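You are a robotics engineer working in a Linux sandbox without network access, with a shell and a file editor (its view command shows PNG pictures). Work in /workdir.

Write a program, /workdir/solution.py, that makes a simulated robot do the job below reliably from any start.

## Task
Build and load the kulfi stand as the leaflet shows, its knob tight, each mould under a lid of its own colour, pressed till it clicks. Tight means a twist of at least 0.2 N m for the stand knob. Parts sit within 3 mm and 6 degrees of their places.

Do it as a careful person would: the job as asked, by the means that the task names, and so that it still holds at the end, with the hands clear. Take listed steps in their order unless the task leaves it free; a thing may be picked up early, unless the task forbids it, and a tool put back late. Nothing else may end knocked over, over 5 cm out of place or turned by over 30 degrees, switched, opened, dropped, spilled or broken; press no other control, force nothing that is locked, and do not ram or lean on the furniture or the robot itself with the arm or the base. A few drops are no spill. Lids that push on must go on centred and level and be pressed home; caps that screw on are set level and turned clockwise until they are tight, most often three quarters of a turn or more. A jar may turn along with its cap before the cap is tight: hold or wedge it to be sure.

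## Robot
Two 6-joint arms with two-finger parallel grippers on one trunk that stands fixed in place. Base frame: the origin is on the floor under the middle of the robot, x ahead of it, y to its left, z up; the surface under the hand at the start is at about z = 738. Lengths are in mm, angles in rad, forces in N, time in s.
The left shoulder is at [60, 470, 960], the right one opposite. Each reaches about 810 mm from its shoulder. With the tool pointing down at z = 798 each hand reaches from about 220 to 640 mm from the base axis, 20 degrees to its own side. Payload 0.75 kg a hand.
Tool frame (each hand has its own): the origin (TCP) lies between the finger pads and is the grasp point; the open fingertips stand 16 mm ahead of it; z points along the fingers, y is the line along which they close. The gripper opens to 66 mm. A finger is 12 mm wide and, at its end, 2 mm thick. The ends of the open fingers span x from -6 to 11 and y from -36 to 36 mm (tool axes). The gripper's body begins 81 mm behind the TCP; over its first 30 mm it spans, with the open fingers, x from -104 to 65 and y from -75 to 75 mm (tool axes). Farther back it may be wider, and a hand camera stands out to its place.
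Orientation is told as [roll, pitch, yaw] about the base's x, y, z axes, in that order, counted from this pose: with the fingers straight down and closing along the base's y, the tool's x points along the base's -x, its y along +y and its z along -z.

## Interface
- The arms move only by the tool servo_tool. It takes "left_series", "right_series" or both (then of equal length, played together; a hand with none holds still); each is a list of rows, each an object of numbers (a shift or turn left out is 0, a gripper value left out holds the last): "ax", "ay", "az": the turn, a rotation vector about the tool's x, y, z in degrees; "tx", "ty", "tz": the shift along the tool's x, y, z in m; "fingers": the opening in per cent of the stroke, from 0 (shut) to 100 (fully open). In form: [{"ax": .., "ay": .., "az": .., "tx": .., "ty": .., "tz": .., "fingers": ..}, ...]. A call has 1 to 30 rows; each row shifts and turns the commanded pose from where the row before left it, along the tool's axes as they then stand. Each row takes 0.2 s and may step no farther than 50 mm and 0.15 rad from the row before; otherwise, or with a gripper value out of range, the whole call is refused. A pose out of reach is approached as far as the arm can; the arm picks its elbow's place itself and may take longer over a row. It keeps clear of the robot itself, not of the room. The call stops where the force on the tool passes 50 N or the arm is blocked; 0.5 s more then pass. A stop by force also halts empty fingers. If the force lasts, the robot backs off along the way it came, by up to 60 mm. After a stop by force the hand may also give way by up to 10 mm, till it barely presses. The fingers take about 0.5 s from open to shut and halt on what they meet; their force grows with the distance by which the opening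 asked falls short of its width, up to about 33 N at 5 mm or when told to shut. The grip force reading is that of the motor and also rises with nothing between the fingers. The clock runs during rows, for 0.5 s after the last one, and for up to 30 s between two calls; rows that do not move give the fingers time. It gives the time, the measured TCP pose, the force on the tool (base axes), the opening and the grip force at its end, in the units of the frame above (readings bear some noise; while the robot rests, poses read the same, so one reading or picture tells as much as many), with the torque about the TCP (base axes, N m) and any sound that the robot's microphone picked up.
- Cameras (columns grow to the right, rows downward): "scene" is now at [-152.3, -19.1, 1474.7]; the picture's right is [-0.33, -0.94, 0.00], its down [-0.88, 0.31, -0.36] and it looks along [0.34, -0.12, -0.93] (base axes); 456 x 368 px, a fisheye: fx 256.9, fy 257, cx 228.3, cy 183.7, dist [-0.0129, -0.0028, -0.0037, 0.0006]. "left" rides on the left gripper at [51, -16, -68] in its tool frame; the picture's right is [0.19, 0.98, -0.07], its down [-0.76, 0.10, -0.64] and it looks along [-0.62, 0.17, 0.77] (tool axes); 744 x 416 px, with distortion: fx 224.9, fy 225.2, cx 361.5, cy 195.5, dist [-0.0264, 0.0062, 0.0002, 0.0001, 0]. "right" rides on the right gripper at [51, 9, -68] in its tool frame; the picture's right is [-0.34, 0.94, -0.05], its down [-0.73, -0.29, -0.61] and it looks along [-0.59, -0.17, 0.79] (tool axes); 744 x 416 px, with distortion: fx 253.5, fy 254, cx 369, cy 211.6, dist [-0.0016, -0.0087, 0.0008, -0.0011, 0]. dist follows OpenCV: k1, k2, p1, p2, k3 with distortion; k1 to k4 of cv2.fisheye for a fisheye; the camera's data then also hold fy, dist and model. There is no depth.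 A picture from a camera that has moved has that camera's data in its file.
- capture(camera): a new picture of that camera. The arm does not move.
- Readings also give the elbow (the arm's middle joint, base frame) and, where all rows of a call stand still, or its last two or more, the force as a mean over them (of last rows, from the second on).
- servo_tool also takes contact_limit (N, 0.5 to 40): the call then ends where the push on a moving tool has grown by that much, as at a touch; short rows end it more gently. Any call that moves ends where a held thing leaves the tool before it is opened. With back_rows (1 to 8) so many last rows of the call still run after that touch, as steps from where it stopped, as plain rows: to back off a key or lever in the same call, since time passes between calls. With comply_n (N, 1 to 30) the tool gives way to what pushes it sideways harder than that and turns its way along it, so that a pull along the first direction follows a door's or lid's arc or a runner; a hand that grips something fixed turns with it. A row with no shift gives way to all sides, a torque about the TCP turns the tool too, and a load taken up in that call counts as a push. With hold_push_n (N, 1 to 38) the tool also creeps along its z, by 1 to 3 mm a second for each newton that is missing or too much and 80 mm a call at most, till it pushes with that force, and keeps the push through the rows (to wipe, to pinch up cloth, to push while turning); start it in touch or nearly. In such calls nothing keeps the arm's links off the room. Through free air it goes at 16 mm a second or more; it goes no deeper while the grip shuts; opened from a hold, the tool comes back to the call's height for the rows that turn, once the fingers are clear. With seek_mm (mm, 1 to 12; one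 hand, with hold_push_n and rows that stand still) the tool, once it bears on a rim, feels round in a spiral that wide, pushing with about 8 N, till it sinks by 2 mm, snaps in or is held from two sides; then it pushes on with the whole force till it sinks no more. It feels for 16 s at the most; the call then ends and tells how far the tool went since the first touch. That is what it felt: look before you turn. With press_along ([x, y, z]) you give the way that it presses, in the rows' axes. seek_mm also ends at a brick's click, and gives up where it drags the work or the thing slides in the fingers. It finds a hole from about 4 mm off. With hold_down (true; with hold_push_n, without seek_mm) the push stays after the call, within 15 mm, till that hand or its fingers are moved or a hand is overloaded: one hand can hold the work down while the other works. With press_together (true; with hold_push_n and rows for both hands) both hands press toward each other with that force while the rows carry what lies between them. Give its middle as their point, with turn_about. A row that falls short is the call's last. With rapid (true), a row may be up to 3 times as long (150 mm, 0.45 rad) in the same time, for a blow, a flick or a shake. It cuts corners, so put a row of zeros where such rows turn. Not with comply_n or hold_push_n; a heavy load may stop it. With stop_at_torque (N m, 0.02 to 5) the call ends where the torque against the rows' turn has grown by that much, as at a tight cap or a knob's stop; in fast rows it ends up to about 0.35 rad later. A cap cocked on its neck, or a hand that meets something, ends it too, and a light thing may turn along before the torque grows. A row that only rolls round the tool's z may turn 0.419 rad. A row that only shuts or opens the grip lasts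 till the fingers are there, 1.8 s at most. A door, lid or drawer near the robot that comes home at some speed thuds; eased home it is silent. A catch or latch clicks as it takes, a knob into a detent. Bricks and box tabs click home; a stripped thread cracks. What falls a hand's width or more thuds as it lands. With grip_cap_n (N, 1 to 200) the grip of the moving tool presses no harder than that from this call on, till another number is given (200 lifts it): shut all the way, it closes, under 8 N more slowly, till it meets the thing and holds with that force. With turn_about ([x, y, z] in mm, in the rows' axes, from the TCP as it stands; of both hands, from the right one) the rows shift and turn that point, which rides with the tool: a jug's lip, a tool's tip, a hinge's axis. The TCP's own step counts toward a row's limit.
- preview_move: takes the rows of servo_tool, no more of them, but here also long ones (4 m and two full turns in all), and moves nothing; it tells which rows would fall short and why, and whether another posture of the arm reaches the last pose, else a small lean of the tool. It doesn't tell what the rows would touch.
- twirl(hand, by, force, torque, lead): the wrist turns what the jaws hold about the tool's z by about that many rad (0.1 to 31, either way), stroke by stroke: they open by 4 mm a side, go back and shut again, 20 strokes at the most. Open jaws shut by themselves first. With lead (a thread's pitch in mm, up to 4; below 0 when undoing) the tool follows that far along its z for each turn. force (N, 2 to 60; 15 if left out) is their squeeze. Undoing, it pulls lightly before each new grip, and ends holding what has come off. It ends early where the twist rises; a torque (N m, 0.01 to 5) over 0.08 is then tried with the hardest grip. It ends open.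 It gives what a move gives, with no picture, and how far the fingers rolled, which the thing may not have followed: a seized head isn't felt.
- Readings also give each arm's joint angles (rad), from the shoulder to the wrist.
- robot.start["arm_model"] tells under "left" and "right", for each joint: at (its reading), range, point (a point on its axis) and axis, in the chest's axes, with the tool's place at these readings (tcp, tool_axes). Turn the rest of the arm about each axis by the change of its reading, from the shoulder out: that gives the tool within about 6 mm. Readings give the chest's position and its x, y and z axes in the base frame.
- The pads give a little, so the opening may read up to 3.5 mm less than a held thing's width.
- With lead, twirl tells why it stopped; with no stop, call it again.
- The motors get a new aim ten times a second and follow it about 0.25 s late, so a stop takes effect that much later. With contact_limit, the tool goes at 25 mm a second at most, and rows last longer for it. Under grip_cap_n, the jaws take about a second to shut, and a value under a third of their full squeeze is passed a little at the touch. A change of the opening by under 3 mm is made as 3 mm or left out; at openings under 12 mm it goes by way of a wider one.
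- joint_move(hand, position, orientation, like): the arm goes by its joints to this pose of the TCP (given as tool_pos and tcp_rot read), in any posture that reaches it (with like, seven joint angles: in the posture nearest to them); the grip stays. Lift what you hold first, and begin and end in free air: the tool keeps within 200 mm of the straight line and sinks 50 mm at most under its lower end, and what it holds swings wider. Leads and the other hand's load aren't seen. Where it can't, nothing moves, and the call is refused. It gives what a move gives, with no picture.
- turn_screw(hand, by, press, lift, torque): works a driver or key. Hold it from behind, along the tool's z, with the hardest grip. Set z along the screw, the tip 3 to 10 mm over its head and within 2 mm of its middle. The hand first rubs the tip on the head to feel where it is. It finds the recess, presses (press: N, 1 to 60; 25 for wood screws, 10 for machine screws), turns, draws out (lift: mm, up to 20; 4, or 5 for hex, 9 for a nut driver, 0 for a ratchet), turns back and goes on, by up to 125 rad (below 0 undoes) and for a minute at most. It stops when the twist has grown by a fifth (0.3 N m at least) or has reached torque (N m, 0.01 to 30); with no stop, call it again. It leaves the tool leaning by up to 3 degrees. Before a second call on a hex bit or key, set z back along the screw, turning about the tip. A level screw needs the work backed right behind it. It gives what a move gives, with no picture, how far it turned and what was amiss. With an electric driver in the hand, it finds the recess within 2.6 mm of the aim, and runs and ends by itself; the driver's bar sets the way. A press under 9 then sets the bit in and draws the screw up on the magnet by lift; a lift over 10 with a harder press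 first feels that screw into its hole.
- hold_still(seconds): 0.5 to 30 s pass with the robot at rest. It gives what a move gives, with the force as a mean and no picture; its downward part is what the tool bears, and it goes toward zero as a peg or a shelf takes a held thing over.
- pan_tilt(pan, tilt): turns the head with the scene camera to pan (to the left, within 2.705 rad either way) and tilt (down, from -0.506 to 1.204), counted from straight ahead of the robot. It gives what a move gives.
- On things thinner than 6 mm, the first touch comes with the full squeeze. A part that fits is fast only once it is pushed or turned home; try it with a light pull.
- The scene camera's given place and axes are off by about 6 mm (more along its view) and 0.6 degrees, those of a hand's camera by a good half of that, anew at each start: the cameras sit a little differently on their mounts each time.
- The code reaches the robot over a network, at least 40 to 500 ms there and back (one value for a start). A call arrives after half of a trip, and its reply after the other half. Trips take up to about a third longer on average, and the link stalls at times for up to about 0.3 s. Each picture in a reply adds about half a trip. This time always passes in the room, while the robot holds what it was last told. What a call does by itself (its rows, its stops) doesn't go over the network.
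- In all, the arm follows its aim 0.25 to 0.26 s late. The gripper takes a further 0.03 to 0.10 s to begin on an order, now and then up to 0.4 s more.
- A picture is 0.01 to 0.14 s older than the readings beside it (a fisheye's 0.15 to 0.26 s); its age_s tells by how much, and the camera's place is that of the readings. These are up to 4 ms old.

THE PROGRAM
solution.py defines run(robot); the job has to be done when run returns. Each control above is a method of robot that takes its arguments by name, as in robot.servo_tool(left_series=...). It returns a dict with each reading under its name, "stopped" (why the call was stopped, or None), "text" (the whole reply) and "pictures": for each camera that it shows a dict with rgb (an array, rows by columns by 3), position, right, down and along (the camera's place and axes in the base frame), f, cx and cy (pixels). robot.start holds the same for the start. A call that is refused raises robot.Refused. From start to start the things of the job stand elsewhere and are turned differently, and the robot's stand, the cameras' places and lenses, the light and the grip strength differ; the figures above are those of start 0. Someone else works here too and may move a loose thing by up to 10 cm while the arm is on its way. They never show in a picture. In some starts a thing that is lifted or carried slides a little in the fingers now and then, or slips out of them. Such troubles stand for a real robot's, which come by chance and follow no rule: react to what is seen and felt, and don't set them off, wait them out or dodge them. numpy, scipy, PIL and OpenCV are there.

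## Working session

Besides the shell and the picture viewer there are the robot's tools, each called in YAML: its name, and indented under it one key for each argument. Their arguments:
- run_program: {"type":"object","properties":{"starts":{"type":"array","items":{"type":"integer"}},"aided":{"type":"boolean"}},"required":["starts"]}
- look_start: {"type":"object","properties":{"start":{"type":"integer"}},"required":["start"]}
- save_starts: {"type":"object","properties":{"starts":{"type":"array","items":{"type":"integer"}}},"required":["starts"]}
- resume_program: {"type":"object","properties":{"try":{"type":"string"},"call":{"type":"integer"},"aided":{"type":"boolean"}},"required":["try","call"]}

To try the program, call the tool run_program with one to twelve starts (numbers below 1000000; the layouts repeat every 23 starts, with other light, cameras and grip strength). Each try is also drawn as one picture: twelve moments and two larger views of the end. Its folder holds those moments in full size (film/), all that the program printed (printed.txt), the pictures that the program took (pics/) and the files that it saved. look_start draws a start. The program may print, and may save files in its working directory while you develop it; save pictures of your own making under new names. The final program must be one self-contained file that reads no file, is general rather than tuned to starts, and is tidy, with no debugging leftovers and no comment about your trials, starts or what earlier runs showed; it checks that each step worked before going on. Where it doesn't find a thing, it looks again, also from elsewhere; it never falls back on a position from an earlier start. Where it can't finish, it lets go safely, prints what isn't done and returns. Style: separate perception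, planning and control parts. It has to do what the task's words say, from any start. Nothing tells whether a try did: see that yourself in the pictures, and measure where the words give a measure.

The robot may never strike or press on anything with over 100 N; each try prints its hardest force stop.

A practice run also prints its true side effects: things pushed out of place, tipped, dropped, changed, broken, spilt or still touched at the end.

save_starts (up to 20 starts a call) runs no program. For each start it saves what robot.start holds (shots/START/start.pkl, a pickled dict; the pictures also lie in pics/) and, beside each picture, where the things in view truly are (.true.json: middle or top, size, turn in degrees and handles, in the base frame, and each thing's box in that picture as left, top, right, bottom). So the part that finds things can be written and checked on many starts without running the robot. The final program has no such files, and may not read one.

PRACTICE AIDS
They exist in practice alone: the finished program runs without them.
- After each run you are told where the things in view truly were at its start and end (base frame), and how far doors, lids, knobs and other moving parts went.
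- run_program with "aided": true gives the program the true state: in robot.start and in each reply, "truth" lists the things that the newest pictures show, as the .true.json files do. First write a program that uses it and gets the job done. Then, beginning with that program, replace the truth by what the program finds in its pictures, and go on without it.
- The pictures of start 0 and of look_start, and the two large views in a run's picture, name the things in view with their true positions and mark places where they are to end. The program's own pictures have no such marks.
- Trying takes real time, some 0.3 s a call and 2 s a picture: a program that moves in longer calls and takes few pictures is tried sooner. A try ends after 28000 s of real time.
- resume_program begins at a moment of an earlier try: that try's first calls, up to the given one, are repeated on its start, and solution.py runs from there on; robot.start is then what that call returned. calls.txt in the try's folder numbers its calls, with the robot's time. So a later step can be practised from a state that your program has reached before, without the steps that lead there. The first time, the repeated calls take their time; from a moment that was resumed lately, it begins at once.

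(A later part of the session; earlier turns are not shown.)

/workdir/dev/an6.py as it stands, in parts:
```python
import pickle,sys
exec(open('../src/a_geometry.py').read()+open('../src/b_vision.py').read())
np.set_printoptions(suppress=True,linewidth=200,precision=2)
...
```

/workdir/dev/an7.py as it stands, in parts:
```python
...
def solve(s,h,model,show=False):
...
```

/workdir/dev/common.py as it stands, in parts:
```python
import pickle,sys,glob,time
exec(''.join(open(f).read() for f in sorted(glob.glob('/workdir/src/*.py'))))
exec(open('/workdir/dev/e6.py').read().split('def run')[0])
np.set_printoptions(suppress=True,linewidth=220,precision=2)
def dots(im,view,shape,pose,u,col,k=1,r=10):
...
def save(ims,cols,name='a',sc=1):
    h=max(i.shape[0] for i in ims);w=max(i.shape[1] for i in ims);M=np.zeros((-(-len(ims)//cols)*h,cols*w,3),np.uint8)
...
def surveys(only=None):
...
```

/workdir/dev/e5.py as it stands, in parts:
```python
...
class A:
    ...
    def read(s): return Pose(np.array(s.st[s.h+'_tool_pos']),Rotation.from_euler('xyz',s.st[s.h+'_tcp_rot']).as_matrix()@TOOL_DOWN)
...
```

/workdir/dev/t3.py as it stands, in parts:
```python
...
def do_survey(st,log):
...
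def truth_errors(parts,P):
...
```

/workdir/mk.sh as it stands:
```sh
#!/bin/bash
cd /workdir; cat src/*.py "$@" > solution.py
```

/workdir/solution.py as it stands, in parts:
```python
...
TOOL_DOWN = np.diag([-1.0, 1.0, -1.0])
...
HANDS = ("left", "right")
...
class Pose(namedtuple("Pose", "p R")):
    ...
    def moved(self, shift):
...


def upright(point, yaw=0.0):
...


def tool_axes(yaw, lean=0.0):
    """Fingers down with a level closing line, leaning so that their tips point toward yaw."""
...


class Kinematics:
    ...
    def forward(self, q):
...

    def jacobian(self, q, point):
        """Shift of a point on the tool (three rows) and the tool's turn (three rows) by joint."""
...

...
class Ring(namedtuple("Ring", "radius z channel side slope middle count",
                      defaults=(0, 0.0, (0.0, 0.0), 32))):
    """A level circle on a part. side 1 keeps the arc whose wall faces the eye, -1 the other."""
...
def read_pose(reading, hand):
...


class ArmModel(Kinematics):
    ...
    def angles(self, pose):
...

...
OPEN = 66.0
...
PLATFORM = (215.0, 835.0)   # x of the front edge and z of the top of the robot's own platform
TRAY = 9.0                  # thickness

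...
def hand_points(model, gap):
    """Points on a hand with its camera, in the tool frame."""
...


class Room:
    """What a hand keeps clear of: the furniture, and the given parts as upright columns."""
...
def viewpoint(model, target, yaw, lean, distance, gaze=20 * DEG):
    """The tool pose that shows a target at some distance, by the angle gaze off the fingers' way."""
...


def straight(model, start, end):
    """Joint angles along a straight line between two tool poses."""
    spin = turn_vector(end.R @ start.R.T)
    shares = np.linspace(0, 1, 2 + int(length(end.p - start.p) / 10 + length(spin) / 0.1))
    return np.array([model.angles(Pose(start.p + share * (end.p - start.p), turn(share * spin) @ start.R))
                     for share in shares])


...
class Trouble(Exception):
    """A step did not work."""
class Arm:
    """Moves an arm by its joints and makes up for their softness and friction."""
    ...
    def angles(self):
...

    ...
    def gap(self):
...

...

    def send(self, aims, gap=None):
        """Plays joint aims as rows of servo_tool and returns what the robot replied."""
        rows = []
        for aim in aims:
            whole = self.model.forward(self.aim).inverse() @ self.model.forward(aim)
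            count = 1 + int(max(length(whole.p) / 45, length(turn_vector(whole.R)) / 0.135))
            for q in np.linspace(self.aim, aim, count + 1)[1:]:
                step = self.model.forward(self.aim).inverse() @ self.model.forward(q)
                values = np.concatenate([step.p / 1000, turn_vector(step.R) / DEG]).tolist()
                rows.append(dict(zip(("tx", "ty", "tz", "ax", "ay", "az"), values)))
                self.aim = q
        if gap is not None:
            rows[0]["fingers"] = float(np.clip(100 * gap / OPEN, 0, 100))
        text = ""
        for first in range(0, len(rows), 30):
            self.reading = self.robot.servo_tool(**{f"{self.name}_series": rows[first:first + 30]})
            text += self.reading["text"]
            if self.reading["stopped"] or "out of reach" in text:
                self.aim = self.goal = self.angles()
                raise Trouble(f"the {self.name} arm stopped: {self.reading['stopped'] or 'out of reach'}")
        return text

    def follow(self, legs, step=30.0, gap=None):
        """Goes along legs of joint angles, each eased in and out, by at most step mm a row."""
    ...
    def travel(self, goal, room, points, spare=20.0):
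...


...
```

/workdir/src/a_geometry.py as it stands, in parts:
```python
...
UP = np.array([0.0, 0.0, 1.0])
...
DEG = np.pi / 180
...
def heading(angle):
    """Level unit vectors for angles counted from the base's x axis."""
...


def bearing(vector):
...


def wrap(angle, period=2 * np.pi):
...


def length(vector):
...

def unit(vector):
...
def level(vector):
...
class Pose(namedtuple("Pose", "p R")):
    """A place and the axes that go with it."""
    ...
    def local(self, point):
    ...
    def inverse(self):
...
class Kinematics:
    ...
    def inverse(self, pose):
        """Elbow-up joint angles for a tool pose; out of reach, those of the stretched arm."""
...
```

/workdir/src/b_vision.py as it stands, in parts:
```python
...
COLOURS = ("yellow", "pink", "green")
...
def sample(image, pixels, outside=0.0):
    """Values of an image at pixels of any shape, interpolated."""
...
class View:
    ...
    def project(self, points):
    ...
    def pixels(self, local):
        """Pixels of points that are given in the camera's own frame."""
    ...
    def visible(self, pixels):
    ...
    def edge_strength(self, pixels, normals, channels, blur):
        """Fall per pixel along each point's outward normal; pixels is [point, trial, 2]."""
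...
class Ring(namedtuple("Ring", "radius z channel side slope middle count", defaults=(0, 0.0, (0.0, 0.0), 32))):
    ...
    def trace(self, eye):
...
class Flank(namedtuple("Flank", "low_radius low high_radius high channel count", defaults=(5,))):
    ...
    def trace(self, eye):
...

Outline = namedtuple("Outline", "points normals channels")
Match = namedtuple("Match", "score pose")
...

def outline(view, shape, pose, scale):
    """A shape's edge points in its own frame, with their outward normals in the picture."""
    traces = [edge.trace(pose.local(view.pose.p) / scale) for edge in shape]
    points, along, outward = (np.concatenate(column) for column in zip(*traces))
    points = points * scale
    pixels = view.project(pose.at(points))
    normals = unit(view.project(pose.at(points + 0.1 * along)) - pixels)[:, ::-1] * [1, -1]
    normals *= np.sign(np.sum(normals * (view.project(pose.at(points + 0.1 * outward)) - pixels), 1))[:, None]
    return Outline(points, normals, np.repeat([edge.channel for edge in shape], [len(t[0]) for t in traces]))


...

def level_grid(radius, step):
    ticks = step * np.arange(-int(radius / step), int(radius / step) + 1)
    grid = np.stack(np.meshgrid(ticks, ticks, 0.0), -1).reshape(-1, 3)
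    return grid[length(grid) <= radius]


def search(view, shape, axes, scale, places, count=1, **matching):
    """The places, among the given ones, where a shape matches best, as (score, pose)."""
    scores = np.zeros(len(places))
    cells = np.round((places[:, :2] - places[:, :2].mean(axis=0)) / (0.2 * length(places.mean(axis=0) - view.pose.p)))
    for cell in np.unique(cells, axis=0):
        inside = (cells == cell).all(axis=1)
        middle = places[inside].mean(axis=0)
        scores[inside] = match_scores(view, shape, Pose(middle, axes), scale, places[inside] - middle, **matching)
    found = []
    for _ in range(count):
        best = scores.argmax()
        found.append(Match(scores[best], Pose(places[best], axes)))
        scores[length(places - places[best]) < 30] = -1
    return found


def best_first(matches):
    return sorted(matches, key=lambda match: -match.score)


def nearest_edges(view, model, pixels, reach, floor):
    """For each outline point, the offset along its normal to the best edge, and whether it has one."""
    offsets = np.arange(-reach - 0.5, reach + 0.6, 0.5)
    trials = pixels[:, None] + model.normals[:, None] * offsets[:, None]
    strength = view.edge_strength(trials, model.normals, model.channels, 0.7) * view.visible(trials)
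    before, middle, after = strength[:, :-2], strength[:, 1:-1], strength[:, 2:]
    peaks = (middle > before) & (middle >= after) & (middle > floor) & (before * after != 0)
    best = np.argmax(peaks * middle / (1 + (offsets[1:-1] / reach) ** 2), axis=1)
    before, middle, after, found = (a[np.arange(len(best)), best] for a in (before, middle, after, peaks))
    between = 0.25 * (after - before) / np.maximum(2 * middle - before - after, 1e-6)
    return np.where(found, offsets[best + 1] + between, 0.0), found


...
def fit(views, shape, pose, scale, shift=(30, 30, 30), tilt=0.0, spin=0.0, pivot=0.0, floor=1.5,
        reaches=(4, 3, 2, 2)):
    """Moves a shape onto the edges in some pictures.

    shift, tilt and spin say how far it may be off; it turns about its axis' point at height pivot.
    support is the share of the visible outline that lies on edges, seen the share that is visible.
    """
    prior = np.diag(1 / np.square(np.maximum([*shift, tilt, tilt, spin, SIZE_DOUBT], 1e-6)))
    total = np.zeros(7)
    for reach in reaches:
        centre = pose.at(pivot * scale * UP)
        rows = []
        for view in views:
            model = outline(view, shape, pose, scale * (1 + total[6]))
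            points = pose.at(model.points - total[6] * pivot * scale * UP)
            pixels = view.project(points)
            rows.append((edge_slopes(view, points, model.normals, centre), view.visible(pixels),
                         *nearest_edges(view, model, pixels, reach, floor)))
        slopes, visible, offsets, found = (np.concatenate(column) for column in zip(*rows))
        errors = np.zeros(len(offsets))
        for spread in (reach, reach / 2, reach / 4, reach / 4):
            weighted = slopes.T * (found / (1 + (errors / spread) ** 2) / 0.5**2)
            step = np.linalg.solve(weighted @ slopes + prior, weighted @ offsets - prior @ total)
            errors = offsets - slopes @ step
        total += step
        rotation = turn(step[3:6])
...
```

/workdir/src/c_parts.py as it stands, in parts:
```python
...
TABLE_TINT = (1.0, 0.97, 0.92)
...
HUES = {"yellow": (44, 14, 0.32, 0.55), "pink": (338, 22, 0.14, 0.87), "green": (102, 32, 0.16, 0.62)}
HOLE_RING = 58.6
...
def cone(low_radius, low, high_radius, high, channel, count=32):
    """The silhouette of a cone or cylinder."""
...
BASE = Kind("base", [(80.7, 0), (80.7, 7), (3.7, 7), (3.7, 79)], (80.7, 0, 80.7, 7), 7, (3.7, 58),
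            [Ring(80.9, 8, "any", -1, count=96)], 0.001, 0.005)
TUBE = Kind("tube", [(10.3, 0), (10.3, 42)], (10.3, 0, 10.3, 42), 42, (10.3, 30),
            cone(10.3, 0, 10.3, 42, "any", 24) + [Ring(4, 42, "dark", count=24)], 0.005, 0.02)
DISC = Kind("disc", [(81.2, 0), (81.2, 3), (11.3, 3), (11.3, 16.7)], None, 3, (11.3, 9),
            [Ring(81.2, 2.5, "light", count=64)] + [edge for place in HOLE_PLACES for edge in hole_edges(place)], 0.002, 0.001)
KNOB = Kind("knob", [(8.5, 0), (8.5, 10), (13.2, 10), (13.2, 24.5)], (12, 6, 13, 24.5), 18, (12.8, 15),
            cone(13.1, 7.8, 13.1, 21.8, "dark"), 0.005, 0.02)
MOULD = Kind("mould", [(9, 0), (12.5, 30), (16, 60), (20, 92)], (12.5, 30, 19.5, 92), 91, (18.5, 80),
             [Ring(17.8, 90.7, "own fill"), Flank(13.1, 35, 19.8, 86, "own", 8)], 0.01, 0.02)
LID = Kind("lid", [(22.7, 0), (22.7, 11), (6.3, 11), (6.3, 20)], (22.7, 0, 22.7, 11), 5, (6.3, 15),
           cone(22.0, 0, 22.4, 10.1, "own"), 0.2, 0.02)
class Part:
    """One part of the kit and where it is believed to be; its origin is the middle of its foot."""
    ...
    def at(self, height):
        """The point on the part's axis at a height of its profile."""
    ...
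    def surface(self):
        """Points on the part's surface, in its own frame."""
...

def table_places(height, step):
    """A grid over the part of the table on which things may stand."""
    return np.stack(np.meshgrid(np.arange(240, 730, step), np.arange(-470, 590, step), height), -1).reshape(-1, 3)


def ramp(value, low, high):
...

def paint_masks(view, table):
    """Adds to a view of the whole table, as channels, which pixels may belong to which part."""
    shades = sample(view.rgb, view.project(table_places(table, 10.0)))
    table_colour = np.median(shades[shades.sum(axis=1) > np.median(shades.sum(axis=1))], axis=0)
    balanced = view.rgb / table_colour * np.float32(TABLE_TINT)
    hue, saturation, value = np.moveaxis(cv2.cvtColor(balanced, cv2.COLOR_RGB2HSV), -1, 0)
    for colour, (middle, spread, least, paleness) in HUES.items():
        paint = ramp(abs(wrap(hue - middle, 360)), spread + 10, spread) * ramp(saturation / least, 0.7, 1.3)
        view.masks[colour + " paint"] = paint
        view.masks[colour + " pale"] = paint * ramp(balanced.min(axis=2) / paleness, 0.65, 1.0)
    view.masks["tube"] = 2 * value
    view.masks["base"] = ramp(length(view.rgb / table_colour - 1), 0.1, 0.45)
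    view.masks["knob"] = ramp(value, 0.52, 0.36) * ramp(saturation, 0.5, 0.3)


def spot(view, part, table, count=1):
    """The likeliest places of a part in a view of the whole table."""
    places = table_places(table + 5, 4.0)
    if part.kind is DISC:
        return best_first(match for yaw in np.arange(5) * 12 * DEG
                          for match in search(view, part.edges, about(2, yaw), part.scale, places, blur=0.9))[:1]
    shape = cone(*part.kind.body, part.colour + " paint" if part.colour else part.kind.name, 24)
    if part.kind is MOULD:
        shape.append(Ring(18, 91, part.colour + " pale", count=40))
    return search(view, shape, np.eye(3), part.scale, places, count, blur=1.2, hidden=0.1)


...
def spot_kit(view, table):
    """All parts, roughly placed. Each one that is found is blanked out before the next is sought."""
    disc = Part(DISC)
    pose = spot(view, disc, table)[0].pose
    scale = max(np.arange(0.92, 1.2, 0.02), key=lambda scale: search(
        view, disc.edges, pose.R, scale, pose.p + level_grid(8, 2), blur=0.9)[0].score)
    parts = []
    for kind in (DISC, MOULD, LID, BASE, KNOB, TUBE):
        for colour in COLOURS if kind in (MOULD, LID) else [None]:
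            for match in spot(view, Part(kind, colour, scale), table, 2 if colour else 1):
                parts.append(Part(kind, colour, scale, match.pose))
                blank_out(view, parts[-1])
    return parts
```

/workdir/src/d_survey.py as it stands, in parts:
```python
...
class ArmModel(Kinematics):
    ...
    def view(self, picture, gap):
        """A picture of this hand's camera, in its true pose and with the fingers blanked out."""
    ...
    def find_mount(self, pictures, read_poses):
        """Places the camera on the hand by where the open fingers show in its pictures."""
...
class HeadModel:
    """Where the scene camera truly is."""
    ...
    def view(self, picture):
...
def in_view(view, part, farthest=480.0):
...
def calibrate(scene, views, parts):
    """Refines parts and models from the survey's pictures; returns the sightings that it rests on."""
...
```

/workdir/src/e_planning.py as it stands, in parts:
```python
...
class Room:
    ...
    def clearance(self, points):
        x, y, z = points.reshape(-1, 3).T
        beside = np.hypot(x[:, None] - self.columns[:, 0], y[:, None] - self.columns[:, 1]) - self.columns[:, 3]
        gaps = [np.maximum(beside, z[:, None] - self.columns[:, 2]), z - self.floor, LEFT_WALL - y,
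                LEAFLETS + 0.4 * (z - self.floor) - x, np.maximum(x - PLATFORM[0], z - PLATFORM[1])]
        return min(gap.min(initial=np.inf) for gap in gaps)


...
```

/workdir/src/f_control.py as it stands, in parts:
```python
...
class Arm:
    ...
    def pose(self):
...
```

```bash
cd /workdir && git mv 2>/dev/null; mv src/f_control.py src/h_control.py; mv src/e_planning.py src/g_planning.py
python - <<'E'
f='src/c_parts.py';s=open(f).read()
old=s[s.index('def paint_masks'):s.index('def spot(')]
new='''def paints(balanced):
    """For each colour, how much each pixel of a white-balanced image looks like it."""
    hue, saturation, _ = np.moveaxis(cv2.cvtColor(balanced, cv2.COLOR_RGB2HSV), -1, 0)
    return {colour: ramp(abs(wrap(hue - middle, 360)), spread + 10, spread) * ramp(saturation / least, 0.7, 1.3)
            for colour, (middle, spread, least, _) in HUES.items()}


def bright_shade(shades):
    """The typical colour of the brighter half of some pixels."""
    shades = shades[shades.sum(axis=-1) > 0]
    return np.median(shades[shades.sum(axis=1) >= np.median(shades.sum(axis=1))], axis=0)


def paint_masks(view, table):
    """Adds to a view of the whole table, as channels, which pixels may belong to which part."""
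    relative = view.rgb / bright_shade(sample(view.rgb, view.project(table_places(table, 10.0))))
    balanced = relative * np.float32(TABLE_TINT)
    for colour, paint in paints(balanced).items():
        view.masks[colour + " paint"] = paint
        view.masks[colour + " pale"] = paint * ramp(balanced.min(axis=2) / HUES[colour][3], 0.65, 1.0)
    _, saturation, value = np.moveaxis(cv2.cvtColor(balanced, cv2.COLOR_RGB2HSV), -1, 0)
    view.masks["tube"] = 2 * value
    view.masks["base"] = ramp(length(relative - 1), 0.1, 0.45)
    view.masks["knob"] = ramp(value, 0.52, 0.36) * ramp(saturation, 0.5, 0.3)


'''
s=s.replace(old,new);open(f,'w').write(s)
E
cat > src/e_leaflet.py <<'E'
# ----------------------------------------------------------------------------------------------
# Perception: the leaflet
# ----------------------------------------------------------------------------------------------

LEAFLETS = (715.0, 0.4)     # x of their foot, and how far they lean back for each mm of height


def leaflet_dots(view, table):
    """The coloured spots on the leaflets as (colour, place), in mm to the right and up the page."""
    right, up = np.meshgrid(np.arange(-450.0, 450), np.arange(300.0))
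    page = [LEAFLETS[0] + 20, 0, table] + right[..., None] * [0, -1, 0] + up[..., None] * unit(UP + [LEAFLETS[1], 0, 0])
    image = sample(view.rgb * view.clear[..., None], view.project(page))
    dots = []
    for colour, paint in paints(image / bright_shade(image[20:130])).items():
        mask = cv2.morphologyEx((paint > 0.6).astype(np.uint8), cv2.MORPH_OPEN, np.ones((3, 3)))
        _, _, stats, middles = cv2.connectedComponentsWithStats(mask)
        dots += [(colour, np.append(middle, 0)) for middle, (_, _, width, height, _) in zip(middles, stats)
                 if 7 < min(width, height) and max(width, height) < 24]
    return dots


def read_leaflet(view, table):
    """The colours in the order of loading: clockwise in the plan view, from its upper left. None if unclear."""
    dots = leaflet_dots(view, table)
    places = np.array([place for _, place in dots])
    rings = []
    for one, other in itertools.combinations(places, 2):
        middle, radius = (one + other) / 2, length(one - other) / 2
        if 14 < radius < 30:
            corners = middle + radius * heading(wrap(bearing(one - other), 60 * DEG) + (120 - 60 * np.arange(6)) * DEG)
            distances = length(corners[:, None] - places) / radius
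            rings.append((distances.min(axis=1).max(), [dots[k][0] for k in distances.argmin(axis=1)]))
    error, order = min(rings, default=(1, []))
    return order if error < 0.3 and sorted(order) == sorted(2 * COLOURS) else None


E
sed -i '/^LEAFLETS = 715/d; s/LEAFLETS + 0.4 \* (z - self.floor)/LEAFLETS[0] + LEAFLETS[1] * (z - self.floor)/' src/g_planning.py
cd dev && cat > t6.py <<'E'
from t3 import *
from multiprocessing import Pool
def one(s):
    cv2.setNumThreads(1)
    s,st,P,log=next(surveys([s]));head,M,parts,sc,views,S=do_survey(st,log);X,E,T=truth_errors(parts,P)
    return s,(head,M,[(p.kind.name,p.colour,p.scale,p.pose) for p in parts],X)
with Pool(2) as pool: pickle.dump(dict(pool.map(one,(3,4,6,8,9,12,14,15,17,19,21,23))),open('surv.pkl','wb'))
E
cat >> common.py <<'E'
def surveyed(only=None):
    C=pickle.load(open('/workdir/dev/surv.pkl','rb'))
    for s,st,P,log in surveys(only):
        head,M,parts,X=C[s];parts=[Part(globals()[k.upper()],*a) for k,*a in parts]
        for p in P: p.pose=X.inverse()@p.pose
        yield s,head.view(log[0][1]),[M[c].view(p,66) for c,p,r in log[1:]],M,parts,P
E
OMP_NUM_THREADS=1 python t6.py; cat > t7.py <<'E'
from common import *
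ims=[]
for s,sc,V,M,parts,P in surveyed():
    table=[p for p in parts if p.kind is BASE][0].pose.p[2]
    print(s,*[''.join(c[0] for c in read_leaflet(v,table) or '-') for v in [sc]+V])
    right, up = np.meshgrid(np.arange(-400.0, 100), np.arange(240.0))
    page = [LEAFLETS[0] + 20, 0, table] + right[..., None] * [0, -1, 0] + up[..., None] * unit(UP + [LEAFLETS[1], 0, 0])
    ims.append(sample(V[0].rgb,V[0].project(page))[::-1].astype(np.uint8))
save(ims,3)
E
python t7.py
```

```text
3 gpygpy gpygpy gpygpy gpygpy - gpygpy - gpygpy gpygpy - - gpygpy gpygpy - - - gpygpy gpygpy
4 ypgypg ypgypg - - - - - ypgypg ypgypg - - ypgypg - - - - - ypgypg
6 ypgypg ypgypg - - - - - ypgypg ypgypg - - ypgypg - - - - ypgypg ypgypg
8 gpygpy gpygpy - - - - - gpygpy gpygpy - - - gpygpy - - - gpygpy gpygpy
9 pygpyg pygpyg pygpyg pygpyg - pygpyg - - pygpyg - - pygpyg - - - - pygpyg -
12 ypgypg ypgypg - - - - - ypgypg ypgypg - - ypgypg - - - ypgypg ypgypg -
14 pgypgy pgypgy pgypgy - - pgypgy - pgypgy pgypgy - - - - - - - pgypgy pgypgy
15 pygpyg pygpyg - pygpyg - - - pygpyg pygpyg - - pygpyg - - - - pygpyg pygpyg
17 pygpyg pygpyg - - - - pygpyg pygpyg - - - pygpyg - - - pygpyg -
19 ypgypg ypgypg - ypgypg - ypgypg - - ypgypg - - - - - - - ypgypg ypgypg
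21 pgypgy pgypgy - - - pgypgy - pgypgy pgypgy - - - pgypgy - - - - pgypgy
23 ypgypg ypgypg ypgypg - - ypgypg - ypgypg ypgypg - - - - - - - ypgypg ypgypg
```

View /workdir/v/a.png

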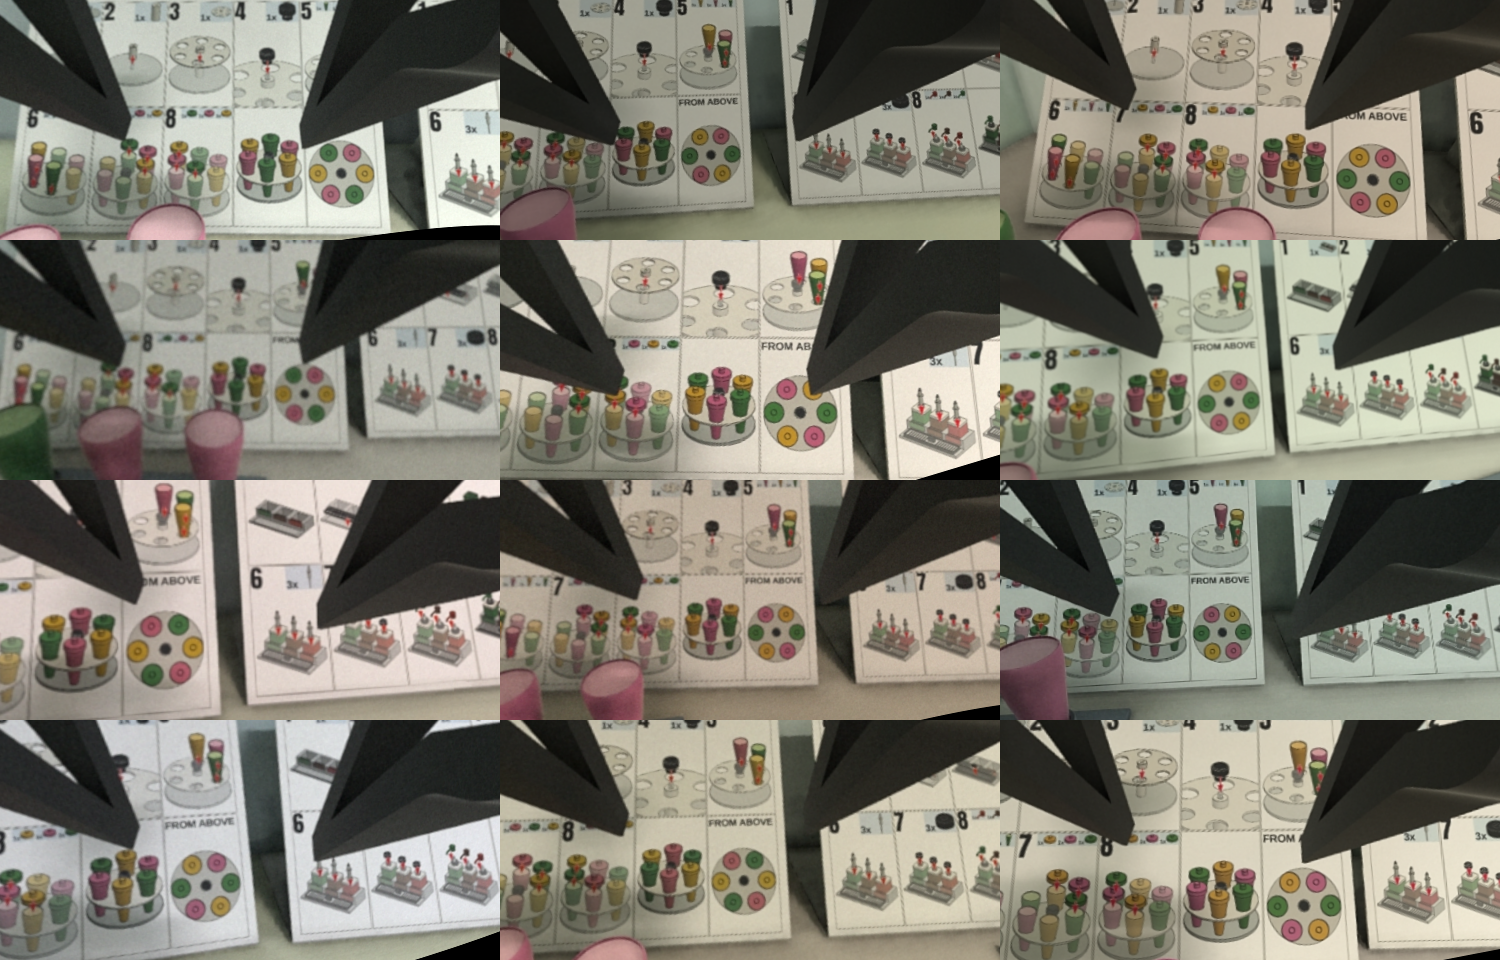

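```bash
cd /workdir && python - <<'E'
f='src/b_vision.py';s=open(f).read()
s=s.replace('''Outline = namedtuple("Outline", "points normals channels")''','''Outline = namedtuple("Outline", "points normals channels exposed")''')
old=s[s.index('def outline('):s.index('def level_grid')]
s=s.replace(old,'''def outline(view, shape, pose, scale, cover=()):
    """A shape's edge points in its own frame, their outward normals in the picture, and which of
    them are not hidden by the parts in cover."""
    traces = [edge.trace(pose.local(view.pose.p) / scale) for edge in shape]
    points, along, outward = (np.concatenate(column) for column in zip(*traces))
    points = points * scale
    pixels = view.project(pose.at(points))
    normals = unit(view.project(pose.at(points + 0.1 * along)) - pixels)[:, ::-1] * [1, -1]
    normals *= np.sign(np.sum(normals * (view.project(pose.at(points + 0.1 * outward)) - pixels), 1))[:, None]
    exposed = np.ones(len(points), bool)
    for part in cover:
        exposed &= ~part.hides(pose.at(points), view.pose.p)
    return Outline(points, normals, np.repeat([edge.channel for edge in shape], [len(t[0]) for t in traces]), exposed)


def match_scores(view, shape, pose, scale, shifts, blur=1.4, hidden=0.3, cover=()):
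    """How well the outline lies on edges (up to 1) for each shift of the pose."""
    model = outline(view, shape, pose, scale, cover)
    pixels = view.project(pose.at(model.points)[:, None] + shifts)
    strength = np.tanh(view.edge_strength(pixels, model.normals, model.channels, blur) * blur / 7)
    return np.where(view.visible(pixels) & model.exposed[:, None], strength, hidden).mean(axis=0)


''')
old=s[s.index('def search('):s.index('def best_first')]
s=s.replace(old,'''def search(views, shape, axes, scale, places, count=1, **matching):
    """The places, among the given ones, where a shape matches some pictures best."""
    scores = np.zeros(len(places))
    for view in views:
        cells = np.round(level(places - places.mean(axis=0)) / (0.2 * length(places.mean(axis=0) - view.pose.p)))
        cells = cells @ [1, 1000, 0]
        for inside in cells == np.unique(cells)[:, None]:
            middle = places[inside].mean(axis=0)
            scores[inside] += match_scores(view, shape, Pose(middle, axes), scale, places[inside] - middle, **matching)
    found = []
    for _ in range(count):
        best = scores.argmax()
        found.append(Match(scores[best] / len(views), Pose(places[best], axes)))
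        scores[length(places - places[best]) < 30] = -1
    return found


''')
s=s.replace('''        reaches=(4, 3, 2, 2)):''','''        reaches=(4, 3, 2, 2), cover=()):''')
s=s.replace('model = outline(view, shape, pose, scale * (1 + total[6]))','model = outline(view, shape, pose, scale * (1 + total[6]), cover)')
s=s.replace('''centre), view.visible(pixels),
''','''centre), view.visible(pixels) & model.exposed,
''')
s=s.replace('''    return np.where(found, offsets[best + 1] + between, 0.0), found''','''    return np.where(found, offsets[best + 1] + between, 0.0), found & model.exposed''')
open(f,'w').write(s)
f='src/c_parts.py';s=open(f).read()
s=s.replace('search(view, ','search([view], ').replace('''search(
        view, ''','''search(
        [view], ''')
s=s.replace('''

def table_places''','''
    def hides(self, points, eye):
        """Which of the points the part hides from an eye."""
        distances = np.arange(4, 160, 2.5)[:, None]
        along = self.pose.local(points[:, None] + unit(eye - points)[:, None] * distances) / self.scale
        radii, heights = np.transpose(self.kind.profile)
        return (length(along[..., :2]) < np.interp(along[..., 2], heights, radii + 1.5, 0, 0)).any(axis=1)


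def table_places''')
open(f,'w').write(s)
f='src/d_survey.py';s=open(f).read()
s=s.replace('search(view, ','search([view], ')
open(f,'w').write(s)
E
cd dev; cat > t7.py <<'E'
from common import *
ims=[]
for s,sc,V,M,parts,P in surveyed():
    table=[p for p in parts if p.kind is BASE][0].pose.p[2];t0=time.time()
    T=[p for p in P if p.kind is TUBE][0];tube=Part(TUBE,None,parts[0].scale)
    pl=table_places([table,table+7.5],3.0);pl=pl[pl[:,1]<120]
    for p in parts: pl=pl[length(level(pl-p.pose.p))>max(r for r,z in p.kind.profile)*p.scale+5]
    W=[v for v in V if v.model is M['right']]
    R=search(W,tube.edges,np.eye(3),tube.scale,pl,3,blur=1.2,hidden=.2)
    out=[]
    for m in R:
        f=fit([v for v in W if in_view(v,Part(TUBE,None,1,m.pose))],tube.edges,m.pose,tube.scale,(5,5,5),cover=parts)
        out.append('%.2f %.2f/%.2f %s'%(m.score,f.support,f.seen,(f.pose.p-T.pose.p).round(1) if length(f.pose.p-T.pose.p)<20 else '-'))
    print(s,'%.0fs'%(time.time()-t0),T.pose.p.round(),' | '.join(out))
E
python t7.py
```

```text
3 3s [ 395. -177.  751.] 0.37 0.90/0.68 [-0.7 -0.7  0.2] | 0.36 0.35/0.80 - | 0.36 0.38/0.68 -
4 3s [ 455. -129.  746.] 0.60 0.98/0.83 [-0.4 -0.6  0.8] | 0.29 0.15/0.70 - | 0.28 0.25/0.79 -
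6 3s [ 380. -365.  749.] 0.53 0.88/0.90 [ 0.6 -0.1  1. ] | 0.53 0.48/0.67 - | 0.40 0.45/0.54 -
8 3s [ 451. -187.  743.] 0.27 0.90/0.50 [-0.8  3.5  1.1] | 0.27 0.25/0.63 - | 0.27 0.23/0.87 -
9 3s [ 435. -326.  757.] 0.72 0.96/0.99 [ 0.5  0.1 -0.2] | 0.44 0.40/0.87 - | 0.41 0.39/0.91 -
12 3s [ 467. -117.  753.] 0.58 0.92/0.81 [0.2 0.2 0.9] | 0.31 0.19/0.72 - | 0.30 0.22/0.67 -
14 4s [444. -86. 740.] 0.74 0.91/0.93 [0.3 0.4 3.2] | 0.27 0.21/0.72 - | 0.27 0.32/0.42 -
15 3s [ 520. -146.  747.] 0.61 0.97/0.96 [-0.  -0.4 -0.7] | 0.26 0.18/0.98 - | 0.25 0.21/0.92 -
17 3s [ 508. -172.  763.] 0.44 0.92/0.72 [ 0.4 -0.8 -0.1] | 0.25 0.37/0.58 - | 0.25 0.31/0.53 -
19 3s [ 444. -139.  746.] 0.51 0.93/0.61 [ 0.2 -0.3  2.1] | 0.28 0.23/0.61 - | 0.26 0.24/0.60 -
21 3s [ 425. -140.  734.] 0.27 0.16/0.88 - | 0.27 0.24/0.56 - | 0.26 0.23/0.78 -
23 3s [664. -76. 741.] 0.47 0.85/0.67 [0.4 0.2 1.1] | 0.37 0.39/0.50 - | 0.33 0.39/0.50 -
```

```bash
cd /workdir/dev; cat > t8.py <<'E'
from common import *
ims=[]
for s,sc,V,M,parts,P in surveyed([21,8,3]):
    T=[p for p in P if p.kind is TUBE][0]
    for v in [sc]+[v for v in V if v.model is M['right']]:
        c=v.project(T.at(21));im=cv2.getRectSubPix((v.rgb*(.7+.3*v.clear[...,None])).astype(np.uint8),(56,56),tuple(c.clip(-50,800)));ims.append(cv2.resize(im,None,fx=3,fy=3,interpolation=cv2.INTER_CUBIC))
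save(ims,9)
E
python t8.py
```

```text
(no output)
```

View /workdir/v/a.png

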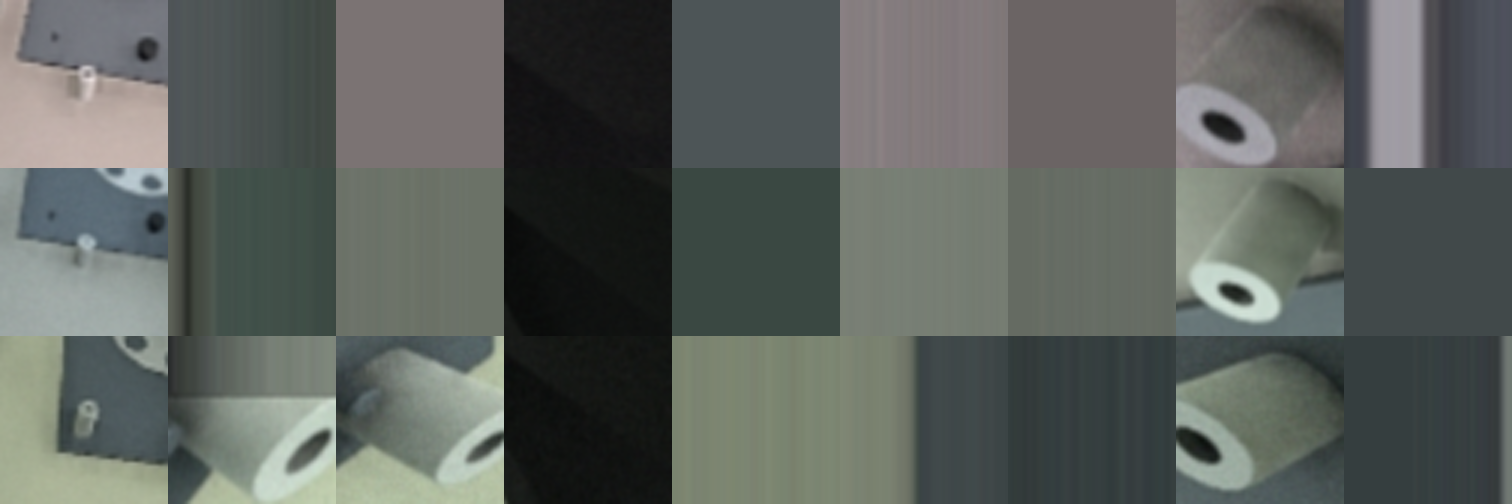

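```bash
cd /workdir && python - <<'E'
f='src/c_parts.py';s=open(f).read()
s=s.replace('''cone(10.3, 0, 10.3, 42, "any", 24) + [Ring(4, 42, "dark", count=24)]''','''cone(10.3, 0, 10.3, 42, "any", 24) + [Ring(10.3, 42, "light", 1, count=24), Ring(4, 42, "dark", count=24)]''')
open(f,'w').write(s)
f='src/g_planning.py';s=open(f).read()
s=s.replace('''def straight(''','''def viewpoints(model, room, target, choices, spare=30.0):
    """Those tool poses that the arm can safely take, for choices of (yaw off its own line, lean, distance)."""
    poses = []
    for yaw, lean, distance in choices:
        yaw = bearing(target - model.shoulder) + np.sign(model.shoulder[1]) * yaw * DEG
        q = model.angles(viewpoint(model, target, yaw, lean * DEG, distance))
        if model.margin(q) > -0.1 and room.clearance(model.tool(q).at(hand_points(model, OPEN))) > spare:
            poses.append(model.tool(q))
    return poses


def hold_on(part, lean):
    """The tool's pose in the frame of a part that it grips."""
    axes = tool_axes(0.0, lean)
    return Pose(part.kind.grip[1] * part.scale * UP - axes @ PAD, axes)


def opening(part):
    """The gap at which the fingers pass a part freely."""
    return 2 * part.kind.grip[0] * part.scale + 13


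def best_spin(model, room, points, pose, hold):
    """The part's pose, turned about its own axis to where the hand holds it best. None if it can't anywhere."""
    options = []
    for yaw in np.arange(0, 360, 7.5) * DEG:
        spun = pose @ upright(np.zeros(3), yaw)
        low, high = (model.angles(spun.moved(lift * UP) @ hold) for lift in (0, 50))
        margin = min(model.margin(low), model.margin(high))
        clearance = room.clearance((spun @ hold).at(points)) if margin > 0 else 0
        if clearance > 1:
            options.append(Match(min(clearance / 8, 1) + min(2 * margin, 0.5) - abs(low) @ [0, 0, 0, 0.2, 0, 0.1], spun))
    return best_first(options)[0].pose if options else None


def plan_grasp(model, room, part, targets, steepest=60):
    """The tool pose that grips a part, leaning as little as is needed to bring it to the targets too."""
    points = hand_points(model, opening(part))
    for lean in sorted(range(-steepest, steepest + 1, 5), key=lambda lean: abs(lean - 2)):
        hold = hold_on(part, lean * DEG)
        start = best_spin(model, room, points, part.pose, hold)
        if start and all(best_spin(model, room, points, target, hold) for target in targets):
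            return start @ hold
    return None


def stand_place(left, right, base, others):
    """A free place for the base at which both hands reach all that they must from straight above."""
    radius = base.kind.profile[0][0] * base.scale
    places = table_places(base.pose.p[2], 5.0)
    free = places[:, 0] > PLATFORM[0] + radius + 10
    for part in others:
        free &= length(level(places - part.pose.p)) > radius + length(level(part.surface())).max() + 25
    reach = np.maximum(length(level(places - right.shoulder)),
                       length(level(places - left.shoulder)) + HOLE_RING * base.scale + 5)
    return Pose(places[free][reach[free].argmin()], np.eye(3))


def straight(''')
s=s.replace('''TRAY = 9.0 ''','''PAD = np.array([2.5, 0.0, 13.0])    # where the fingertips meet a part, in the tool frame
TRAY = 9.0 ''')
open(f,'w').write(s)
E
cat > src/f_tracking.py <<'E'
# ----------------------------------------------------------------------------------------------
# Perception: finding a part again, on the table or in the hand
# ----------------------------------------------------------------------------------------------

def recognise(views, part, places, others, count=1):
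    """The part's exact pose, if it clearly shows at one of the places; else None."""
    for other in others:
        places = places[length(level(places - other.pose.p)) > 0.8 * length(level(other.surface())).max()]
    fits = [fit(views, part.edges, match.pose, part.scale, (8, 8, 5), part.kind.wobble, 0.2 * (part.kind is DISC),
                part.kind.focus, reaches=(6, 4, 3, 2, 2), cover=others)
            for match in search(views, part.edges, part.pose.R, part.scale, places, count, blur=1.6, hidden=0.2)]
    best = max(fits, key=lambda found: found.support * min(found.seen, 0.6))
    return best.pose if best.support > 0.6 and best.seen > 0.3 else None


def find_hold(view, part, hold):
    """How the hand truly holds a part, given how it is thought to; None if the part is not there."""
    tool = view.model.tool(view.state)
    found = fit([view], part.edges, tool @ hold.inverse(), part.scale, (3, 3, 3), 0.1, 0.05 * (part.kind is DISC),
                part.kind.grip[1], reaches=(10, 7, 4, 3, 2, 2))
    return found.pose.inverse() @ tool if found.support > 0.4 else None


E
python - <<'E'
f='/workdir/src/h_control.py';s=open(f).read()
s=s.replace('def send(self, aims, gap=None):','def send(self, aims, gap=None, **options):').replace('rows[first:first + 30]})','rows[first:first + 30]}, **options)')
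s=s.rstrip()+'''

    def move(self, goal, step=8.0, gap=None):
        """Goes straight to a tool pose."""
        return self.follow([straight(self.model, self.model.tool(self.goal), goal)], step, gap)

    def settle(self, goal, point, tolerance, tries=8):
        """Comes down on a pose again and again till a point of the tool is within a tolerance of its way."""
        q = self.model.angles(goal)
        slopes = self.model.jacobian(q, self.model.forward(q).at(point))
        sinking = np.sign(np.linalg.solve(slopes, [0, 0, -1, 0, 0, 0]) + 2e-4 * self.DESCENT)
        for _ in range(tries):
            self.follow([q - 0.014 * sinking, q], 6.0)
            miss = self.pose().at(point) - goal.at(point)
            if length(miss - slopes[:3, 1] * miss[2] / slopes[2, 1]) < tolerance and abs(miss[2]) < 1.5:
                return
            self.trim += 0.6 * (q - self.angles())

    def grip(self, gap, force=200):
        self.send([self.aim] * 3, gap, grip_cap_n=force)

    def look(self):
        return self.model.view(self.robot.capture(camera=self.name)["pictures"][self.name], self.gap())


'''
open(f,'w').write(s)
E
cat > src/i_task.py <<'E'
# ----------------------------------------------------------------------------------------------
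# The job
# ----------------------------------------------------------------------------------------------

TABLE = 738.0       # roughly, till the survey has measured it

# Viewpoints as (yaw off the arm's line, lean, distance).
SURVEY_OWN_SIDE = [(0, 30, 330), (-30, 20, 260), (-85, 0, 250), (0, 5, 230), (85, 0, 250), (55, 25, 280)]
SURVEY_MIDDLE = [(45, 15, 300), (-5, 15, 260)]
CLOSE_LOOKS = [(yaw, 15, 200) for yaw in (-60, -30, 0, 30, 60)]


class Job:
    def __init__(self, robot):
        self.robot = robot
        self.arms = self.left, self.right = [Arm(robot, hand) for hand in HANDS]
        self.head = HeadModel()
        self.table = TABLE
        self.parts = []

    def part(self, kind):
        return next(part for part in self.parts if part.kind is kind)

    def others(self, *parts):
        return [part for part in self.parts if part not in parts]

    def room(self, *without):
        return Room(self.table + TRAY, self.others(*without))

    def go(self, arm, pose):
        arm.travel(pose, self.room(), hand_points(arm.model, OPEN))

    def park(self, arm):
        self.go(arm, Pose(np.array([270, np.sign(arm.model.shoulder[1]) * 440, 1000]), TOOL_DOWN))

    def looks(self, arm, poses):
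        for pose in poses:
            self.go(arm, pose)
            yield arm.look()

    def survey(self):
        self.robot.pan_tilt(pan=0.05, tilt=0.8)
        for arm in self.arms:
            self.park(arm)
        overview = self.robot.capture(camera="scene")["pictures"]["scene"]
        self.parts = spot_kit(self.head.view(overview), self.table)
        sides = [np.mean([part.at(part.kind.focus) for part in self.parts if part.colour], axis=0), self.part(DISC).pose.p]
        views = []
        for arm, side in zip(self.arms, sides):
            pictures, readings = [], []
            for target, choices in ((side, SURVEY_OWN_SIDE), (self.part(BASE).pose.p, SURVEY_MIDDLE)):
                for pose in viewpoints(arm.model, self.room(), target, choices, 40):
                    arm.travel(pose, self.room(), hand_points(arm.model, OPEN), 35)
                    pictures.append(self.robot.capture(camera=arm.name)["pictures"][arm.name])
                    readings.append(read_pose(arm.reading, arm.name))
            self.park(arm)
            arm.model.find_mount(pictures, readings)
            views += [arm.model.view(picture, OPEN) for picture in pictures]
        calibrate(self.head.view(overview), views, self.others(self.part(TUBE)))
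        self.table = self.part(BASE).pose.p[2]
        self.part(TUBE).scale = self.part(DISC).scale
        return views

    def locate(self, arm, part):
        poses = viewpoints(arm.model, self.room(), part.at(part.kind.focus), CLOSE_LOOKS)
        views = list(self.looks(arm, [poses[0], poses[-1]]))
        pose = recognise(views, part, part.pose.p + level_grid(40, 2), self.others(part), 3)
        if pose is None:
            raise Trouble(f"the {part} was not found")
        part.pose = pose
        return views

    def pick(self, arm, part, targets):
        views = self.locate(arm, part)
        grasp = plan_grasp(arm.model, Room(self.table, self.others(part)), part, targets)
        if grasp is None:
            raise Trouble(f"the {part} cannot be reached")
        self.go(arm, grasp.moved(-50 * grasp.R[:, 2]))
        views.append(arm.look())
        pose = recognise(views, part, part.pose.p + level_grid(2, 1), self.others(part))
        grasp = grasp.moved(pose.at(part.kind.grip[1] * part.scale * UP) - part.at(part.kind.grip[1]))
        part.pose = pose
        above = grasp.moved(UP * ((part.kind.profile[-1][1] - part.kind.grip[1]) * part.scale + 10))
        arm.move(above, gap=opening(part))
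        arm.settle(above, PAD, 0.6)
        arm.move(grasp, 4)
        arm.look()
        arm.grip(0, 33)
        hold = part.pose.inverse() @ arm.pose()
        find_hold(arm.look(), part, hold)
        return hold


E
cat > dev/dbg.py <<'E'

import pickle,time,traceback,sys
np.set_printoptions(suppress=True,linewidth=220,precision=2)
OUT=open('out.txt','w');VIEWS=[];TRUTH=[None];T0=time.time()
def log(*a): print(*a,file=OUT,flush=True)
cn=dict(yell='yellow',mang='yellow',pink='pink',rose='pink',gree='green',pist='green')
def dots(im,view,shape,pose,u,col,k=1,r=10,cover=()):
    o=outline(view,shape,pose,u,cover);px=view.project(pose.at(o.points))
    for p in px[o.exposed&view.visible(px)]: cv2.circle(im,tuple((((p+.5)*k-.5)*16).clip(-1e5,1e5).astype(int).tolist()),r,col,-1,cv2.LINE_AA,4)
class Spy:
    def __init__(s,r): s.r=r;s.start=r.start;s.Refused=r.Refused;s.n=0;s.pic=None
    def __getattr__(s,k):
        def f(**a):
            x=getattr(s.r,k)(**a);s.n+=1;SPY[0]=s
            if x.get('truth'): TRUTH[0]=x['truth']
            if k=='capture': s.pic=x['pictures'][a['camera']]
            extra=[l for l in x['text'].split('\n') if l and not l.startswith(('time','left_','right_','chest','head','left j','right j'))]
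            if extra and k!='capture': log('   #%d %s: %s'%(s.n,k,' / '.join(extra)[:400]))
            return x
        return f
SPY=[None]
_look=Arm.look
def look(s):
    v=_look(s);v.n=SPY[0].n;v.rec=dict(n=v.n,hand=s.name,pic=SPY[0].pic,gap=s.gap(),fits=[],truth=TRUTH[0]);VIEWS.append(v.rec);return v
Arm.look=look
_fit=fit
def fit(views,shape,pose,scale,*a,**k):
    f=_fit(views,shape,pose,scale,*a,**k)
    if hasattr(views[-1],'rec'):
        fr=sys._getframe(1)
        while fr.f_code.co_name[0]=='<': fr=fr.f_back
        p=fr.f_locals.get('part');n=(p.kind.name,p.colour) if p else None
        log('  fit',fr.f_code.co_name,p,[v.n for v in views if hasattr(v,'n')],'sup %.2f seen %.2f'%(f.support,f.seen),'p',f.pose.p.round(1),'d',(f.pose.p-pose.p).round(1),'ax',(f.pose.R[:2,2]/DEG).round(1))
        for v in views:
            if hasattr(v,'rec'): v.rec['fits'].append((n,scale,tuple(f.pose),f.support))
    return f
_settle=Arm.settle
def settle(s,goal,point,*a,**k):
    n=SPY[0].n;r=_settle(s,goal,point,*a,**k);log('  settle #%d tries'%SPY[0].n,SPY[0].n-n,s.pose().at(point)-goal.at(point),'trim',(s.trim*1e3).round(0));return r
Arm.settle=settle
def dump(job):
    pickle.dump((VIEWS,{a.name:{k:(tuple(v) if isinstance(v,Pose) else v) for k,v in a.model.__dict__.items()} for a in job.arms}),open('views.pkl','wb'))
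def truth_of(part):
    c=[t for t in TRUTH[0] if t['name'].endswith(part.kind.name) and cn.get(t['name'][:4])==part.colour]
    return min(c,key=lambda t:length(np.array(t['centre'])-part.pose.p)) if c else None
E
cat > dev/e7.py <<'E'
def run(robot):
    job=Job(Spy(robot))
    try:
        job.survey();log('surveyed',time.time()-T0)
        job.robot.capture(camera='scene');t=truth_of(job.part(TUBE));job.part(TUBE).pose=upright(t['centre'][:2]+[t['foot_top_z'][0]])
        near=lambda k:min((p for p in job.parts if p.kind is k),key=lambda p:length(p.pose.p-[300,300,0]))
        for part,arm,other in ((job.part(TUBE),job.right,job.left),(job.part(KNOB),job.right,job.left),(job.part(DISC),job.right,job.left),(near(LID),job.left,job.right),(near(MOULD),job.left,job.right),(job.part(BASE),job.left,job.right)):
            log('==',part,SPY[0].n)
            show=upright([330,0,job.table+(100 if part.kind is not BASE else 30)])
            hold=job.pick(arm,part,[show]);home=arm.model.tool(arm.goal);log('gap',arm.gap(),arm.reading[arm.name+'_finger_force'],'lean',np.arccos(-home.R[2,2])/DEG,'q',arm.goal)
            arm.move(home.moved(40*UP));log('lag',(arm.angles()-arm.goal)*1e3)
            hold=find_hold(arm.look(),part,hold) or hold
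            pts=np.concatenate([hand_points(arm.model,arm.gap()),hold.local(part.surface())])
            sp=best_spin(arm.model,job.room(part),pts,show,hold)
            if sp and part.kind is not BASE:
                arm.travel(sp@hold,job.room(part),pts)
                hold=find_hold(arm.look(),part,hold) or hold
                tgt=show.p+UP*(10 if part.kind is not MOULD else 60);d=150 if part.kind is not DISC else 215
                for lean in (62,80):
                    P=viewpoints(other.model,job.room(part),tgt,[(y,lean,d) for y in (0,-15,15,-30,30)],10)
                    if P: job.go(other,P[0]);v=other.look();fit([v],part.edges,arm.pose()@hold.inverse(),part.scale,(2,2,2),.05)
                job.park(other)
                arm.travel(home.moved(40*UP),job.room(part),pts)
            arm.settle(home.moved(30*UP),PAD,1);arm.move(home);arm.grip(opening(part));arm.move(home.moved(60*UP));arm.grip(OPEN)
    except Exception: log(traceback.format_exc())
    dump(job)
E
./mk.sh dev/dbg.py dev/e7.py; sed -i 's/^def spot_kit(view, table):\n//' src/c_parts.py; python - <<'E'
f='/workdir/src/c_parts.py';s=open(f).read()
s=s.replace('''    disc = Part(DISC)
''','''    paint_masks(view, table)
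    disc = Part(DISC)
''');open(f,'w').write(s)
E
./mk.sh dev/dbg.py dev/e7.py; python -m py_compile solution.py
```

```text
(no output)
```

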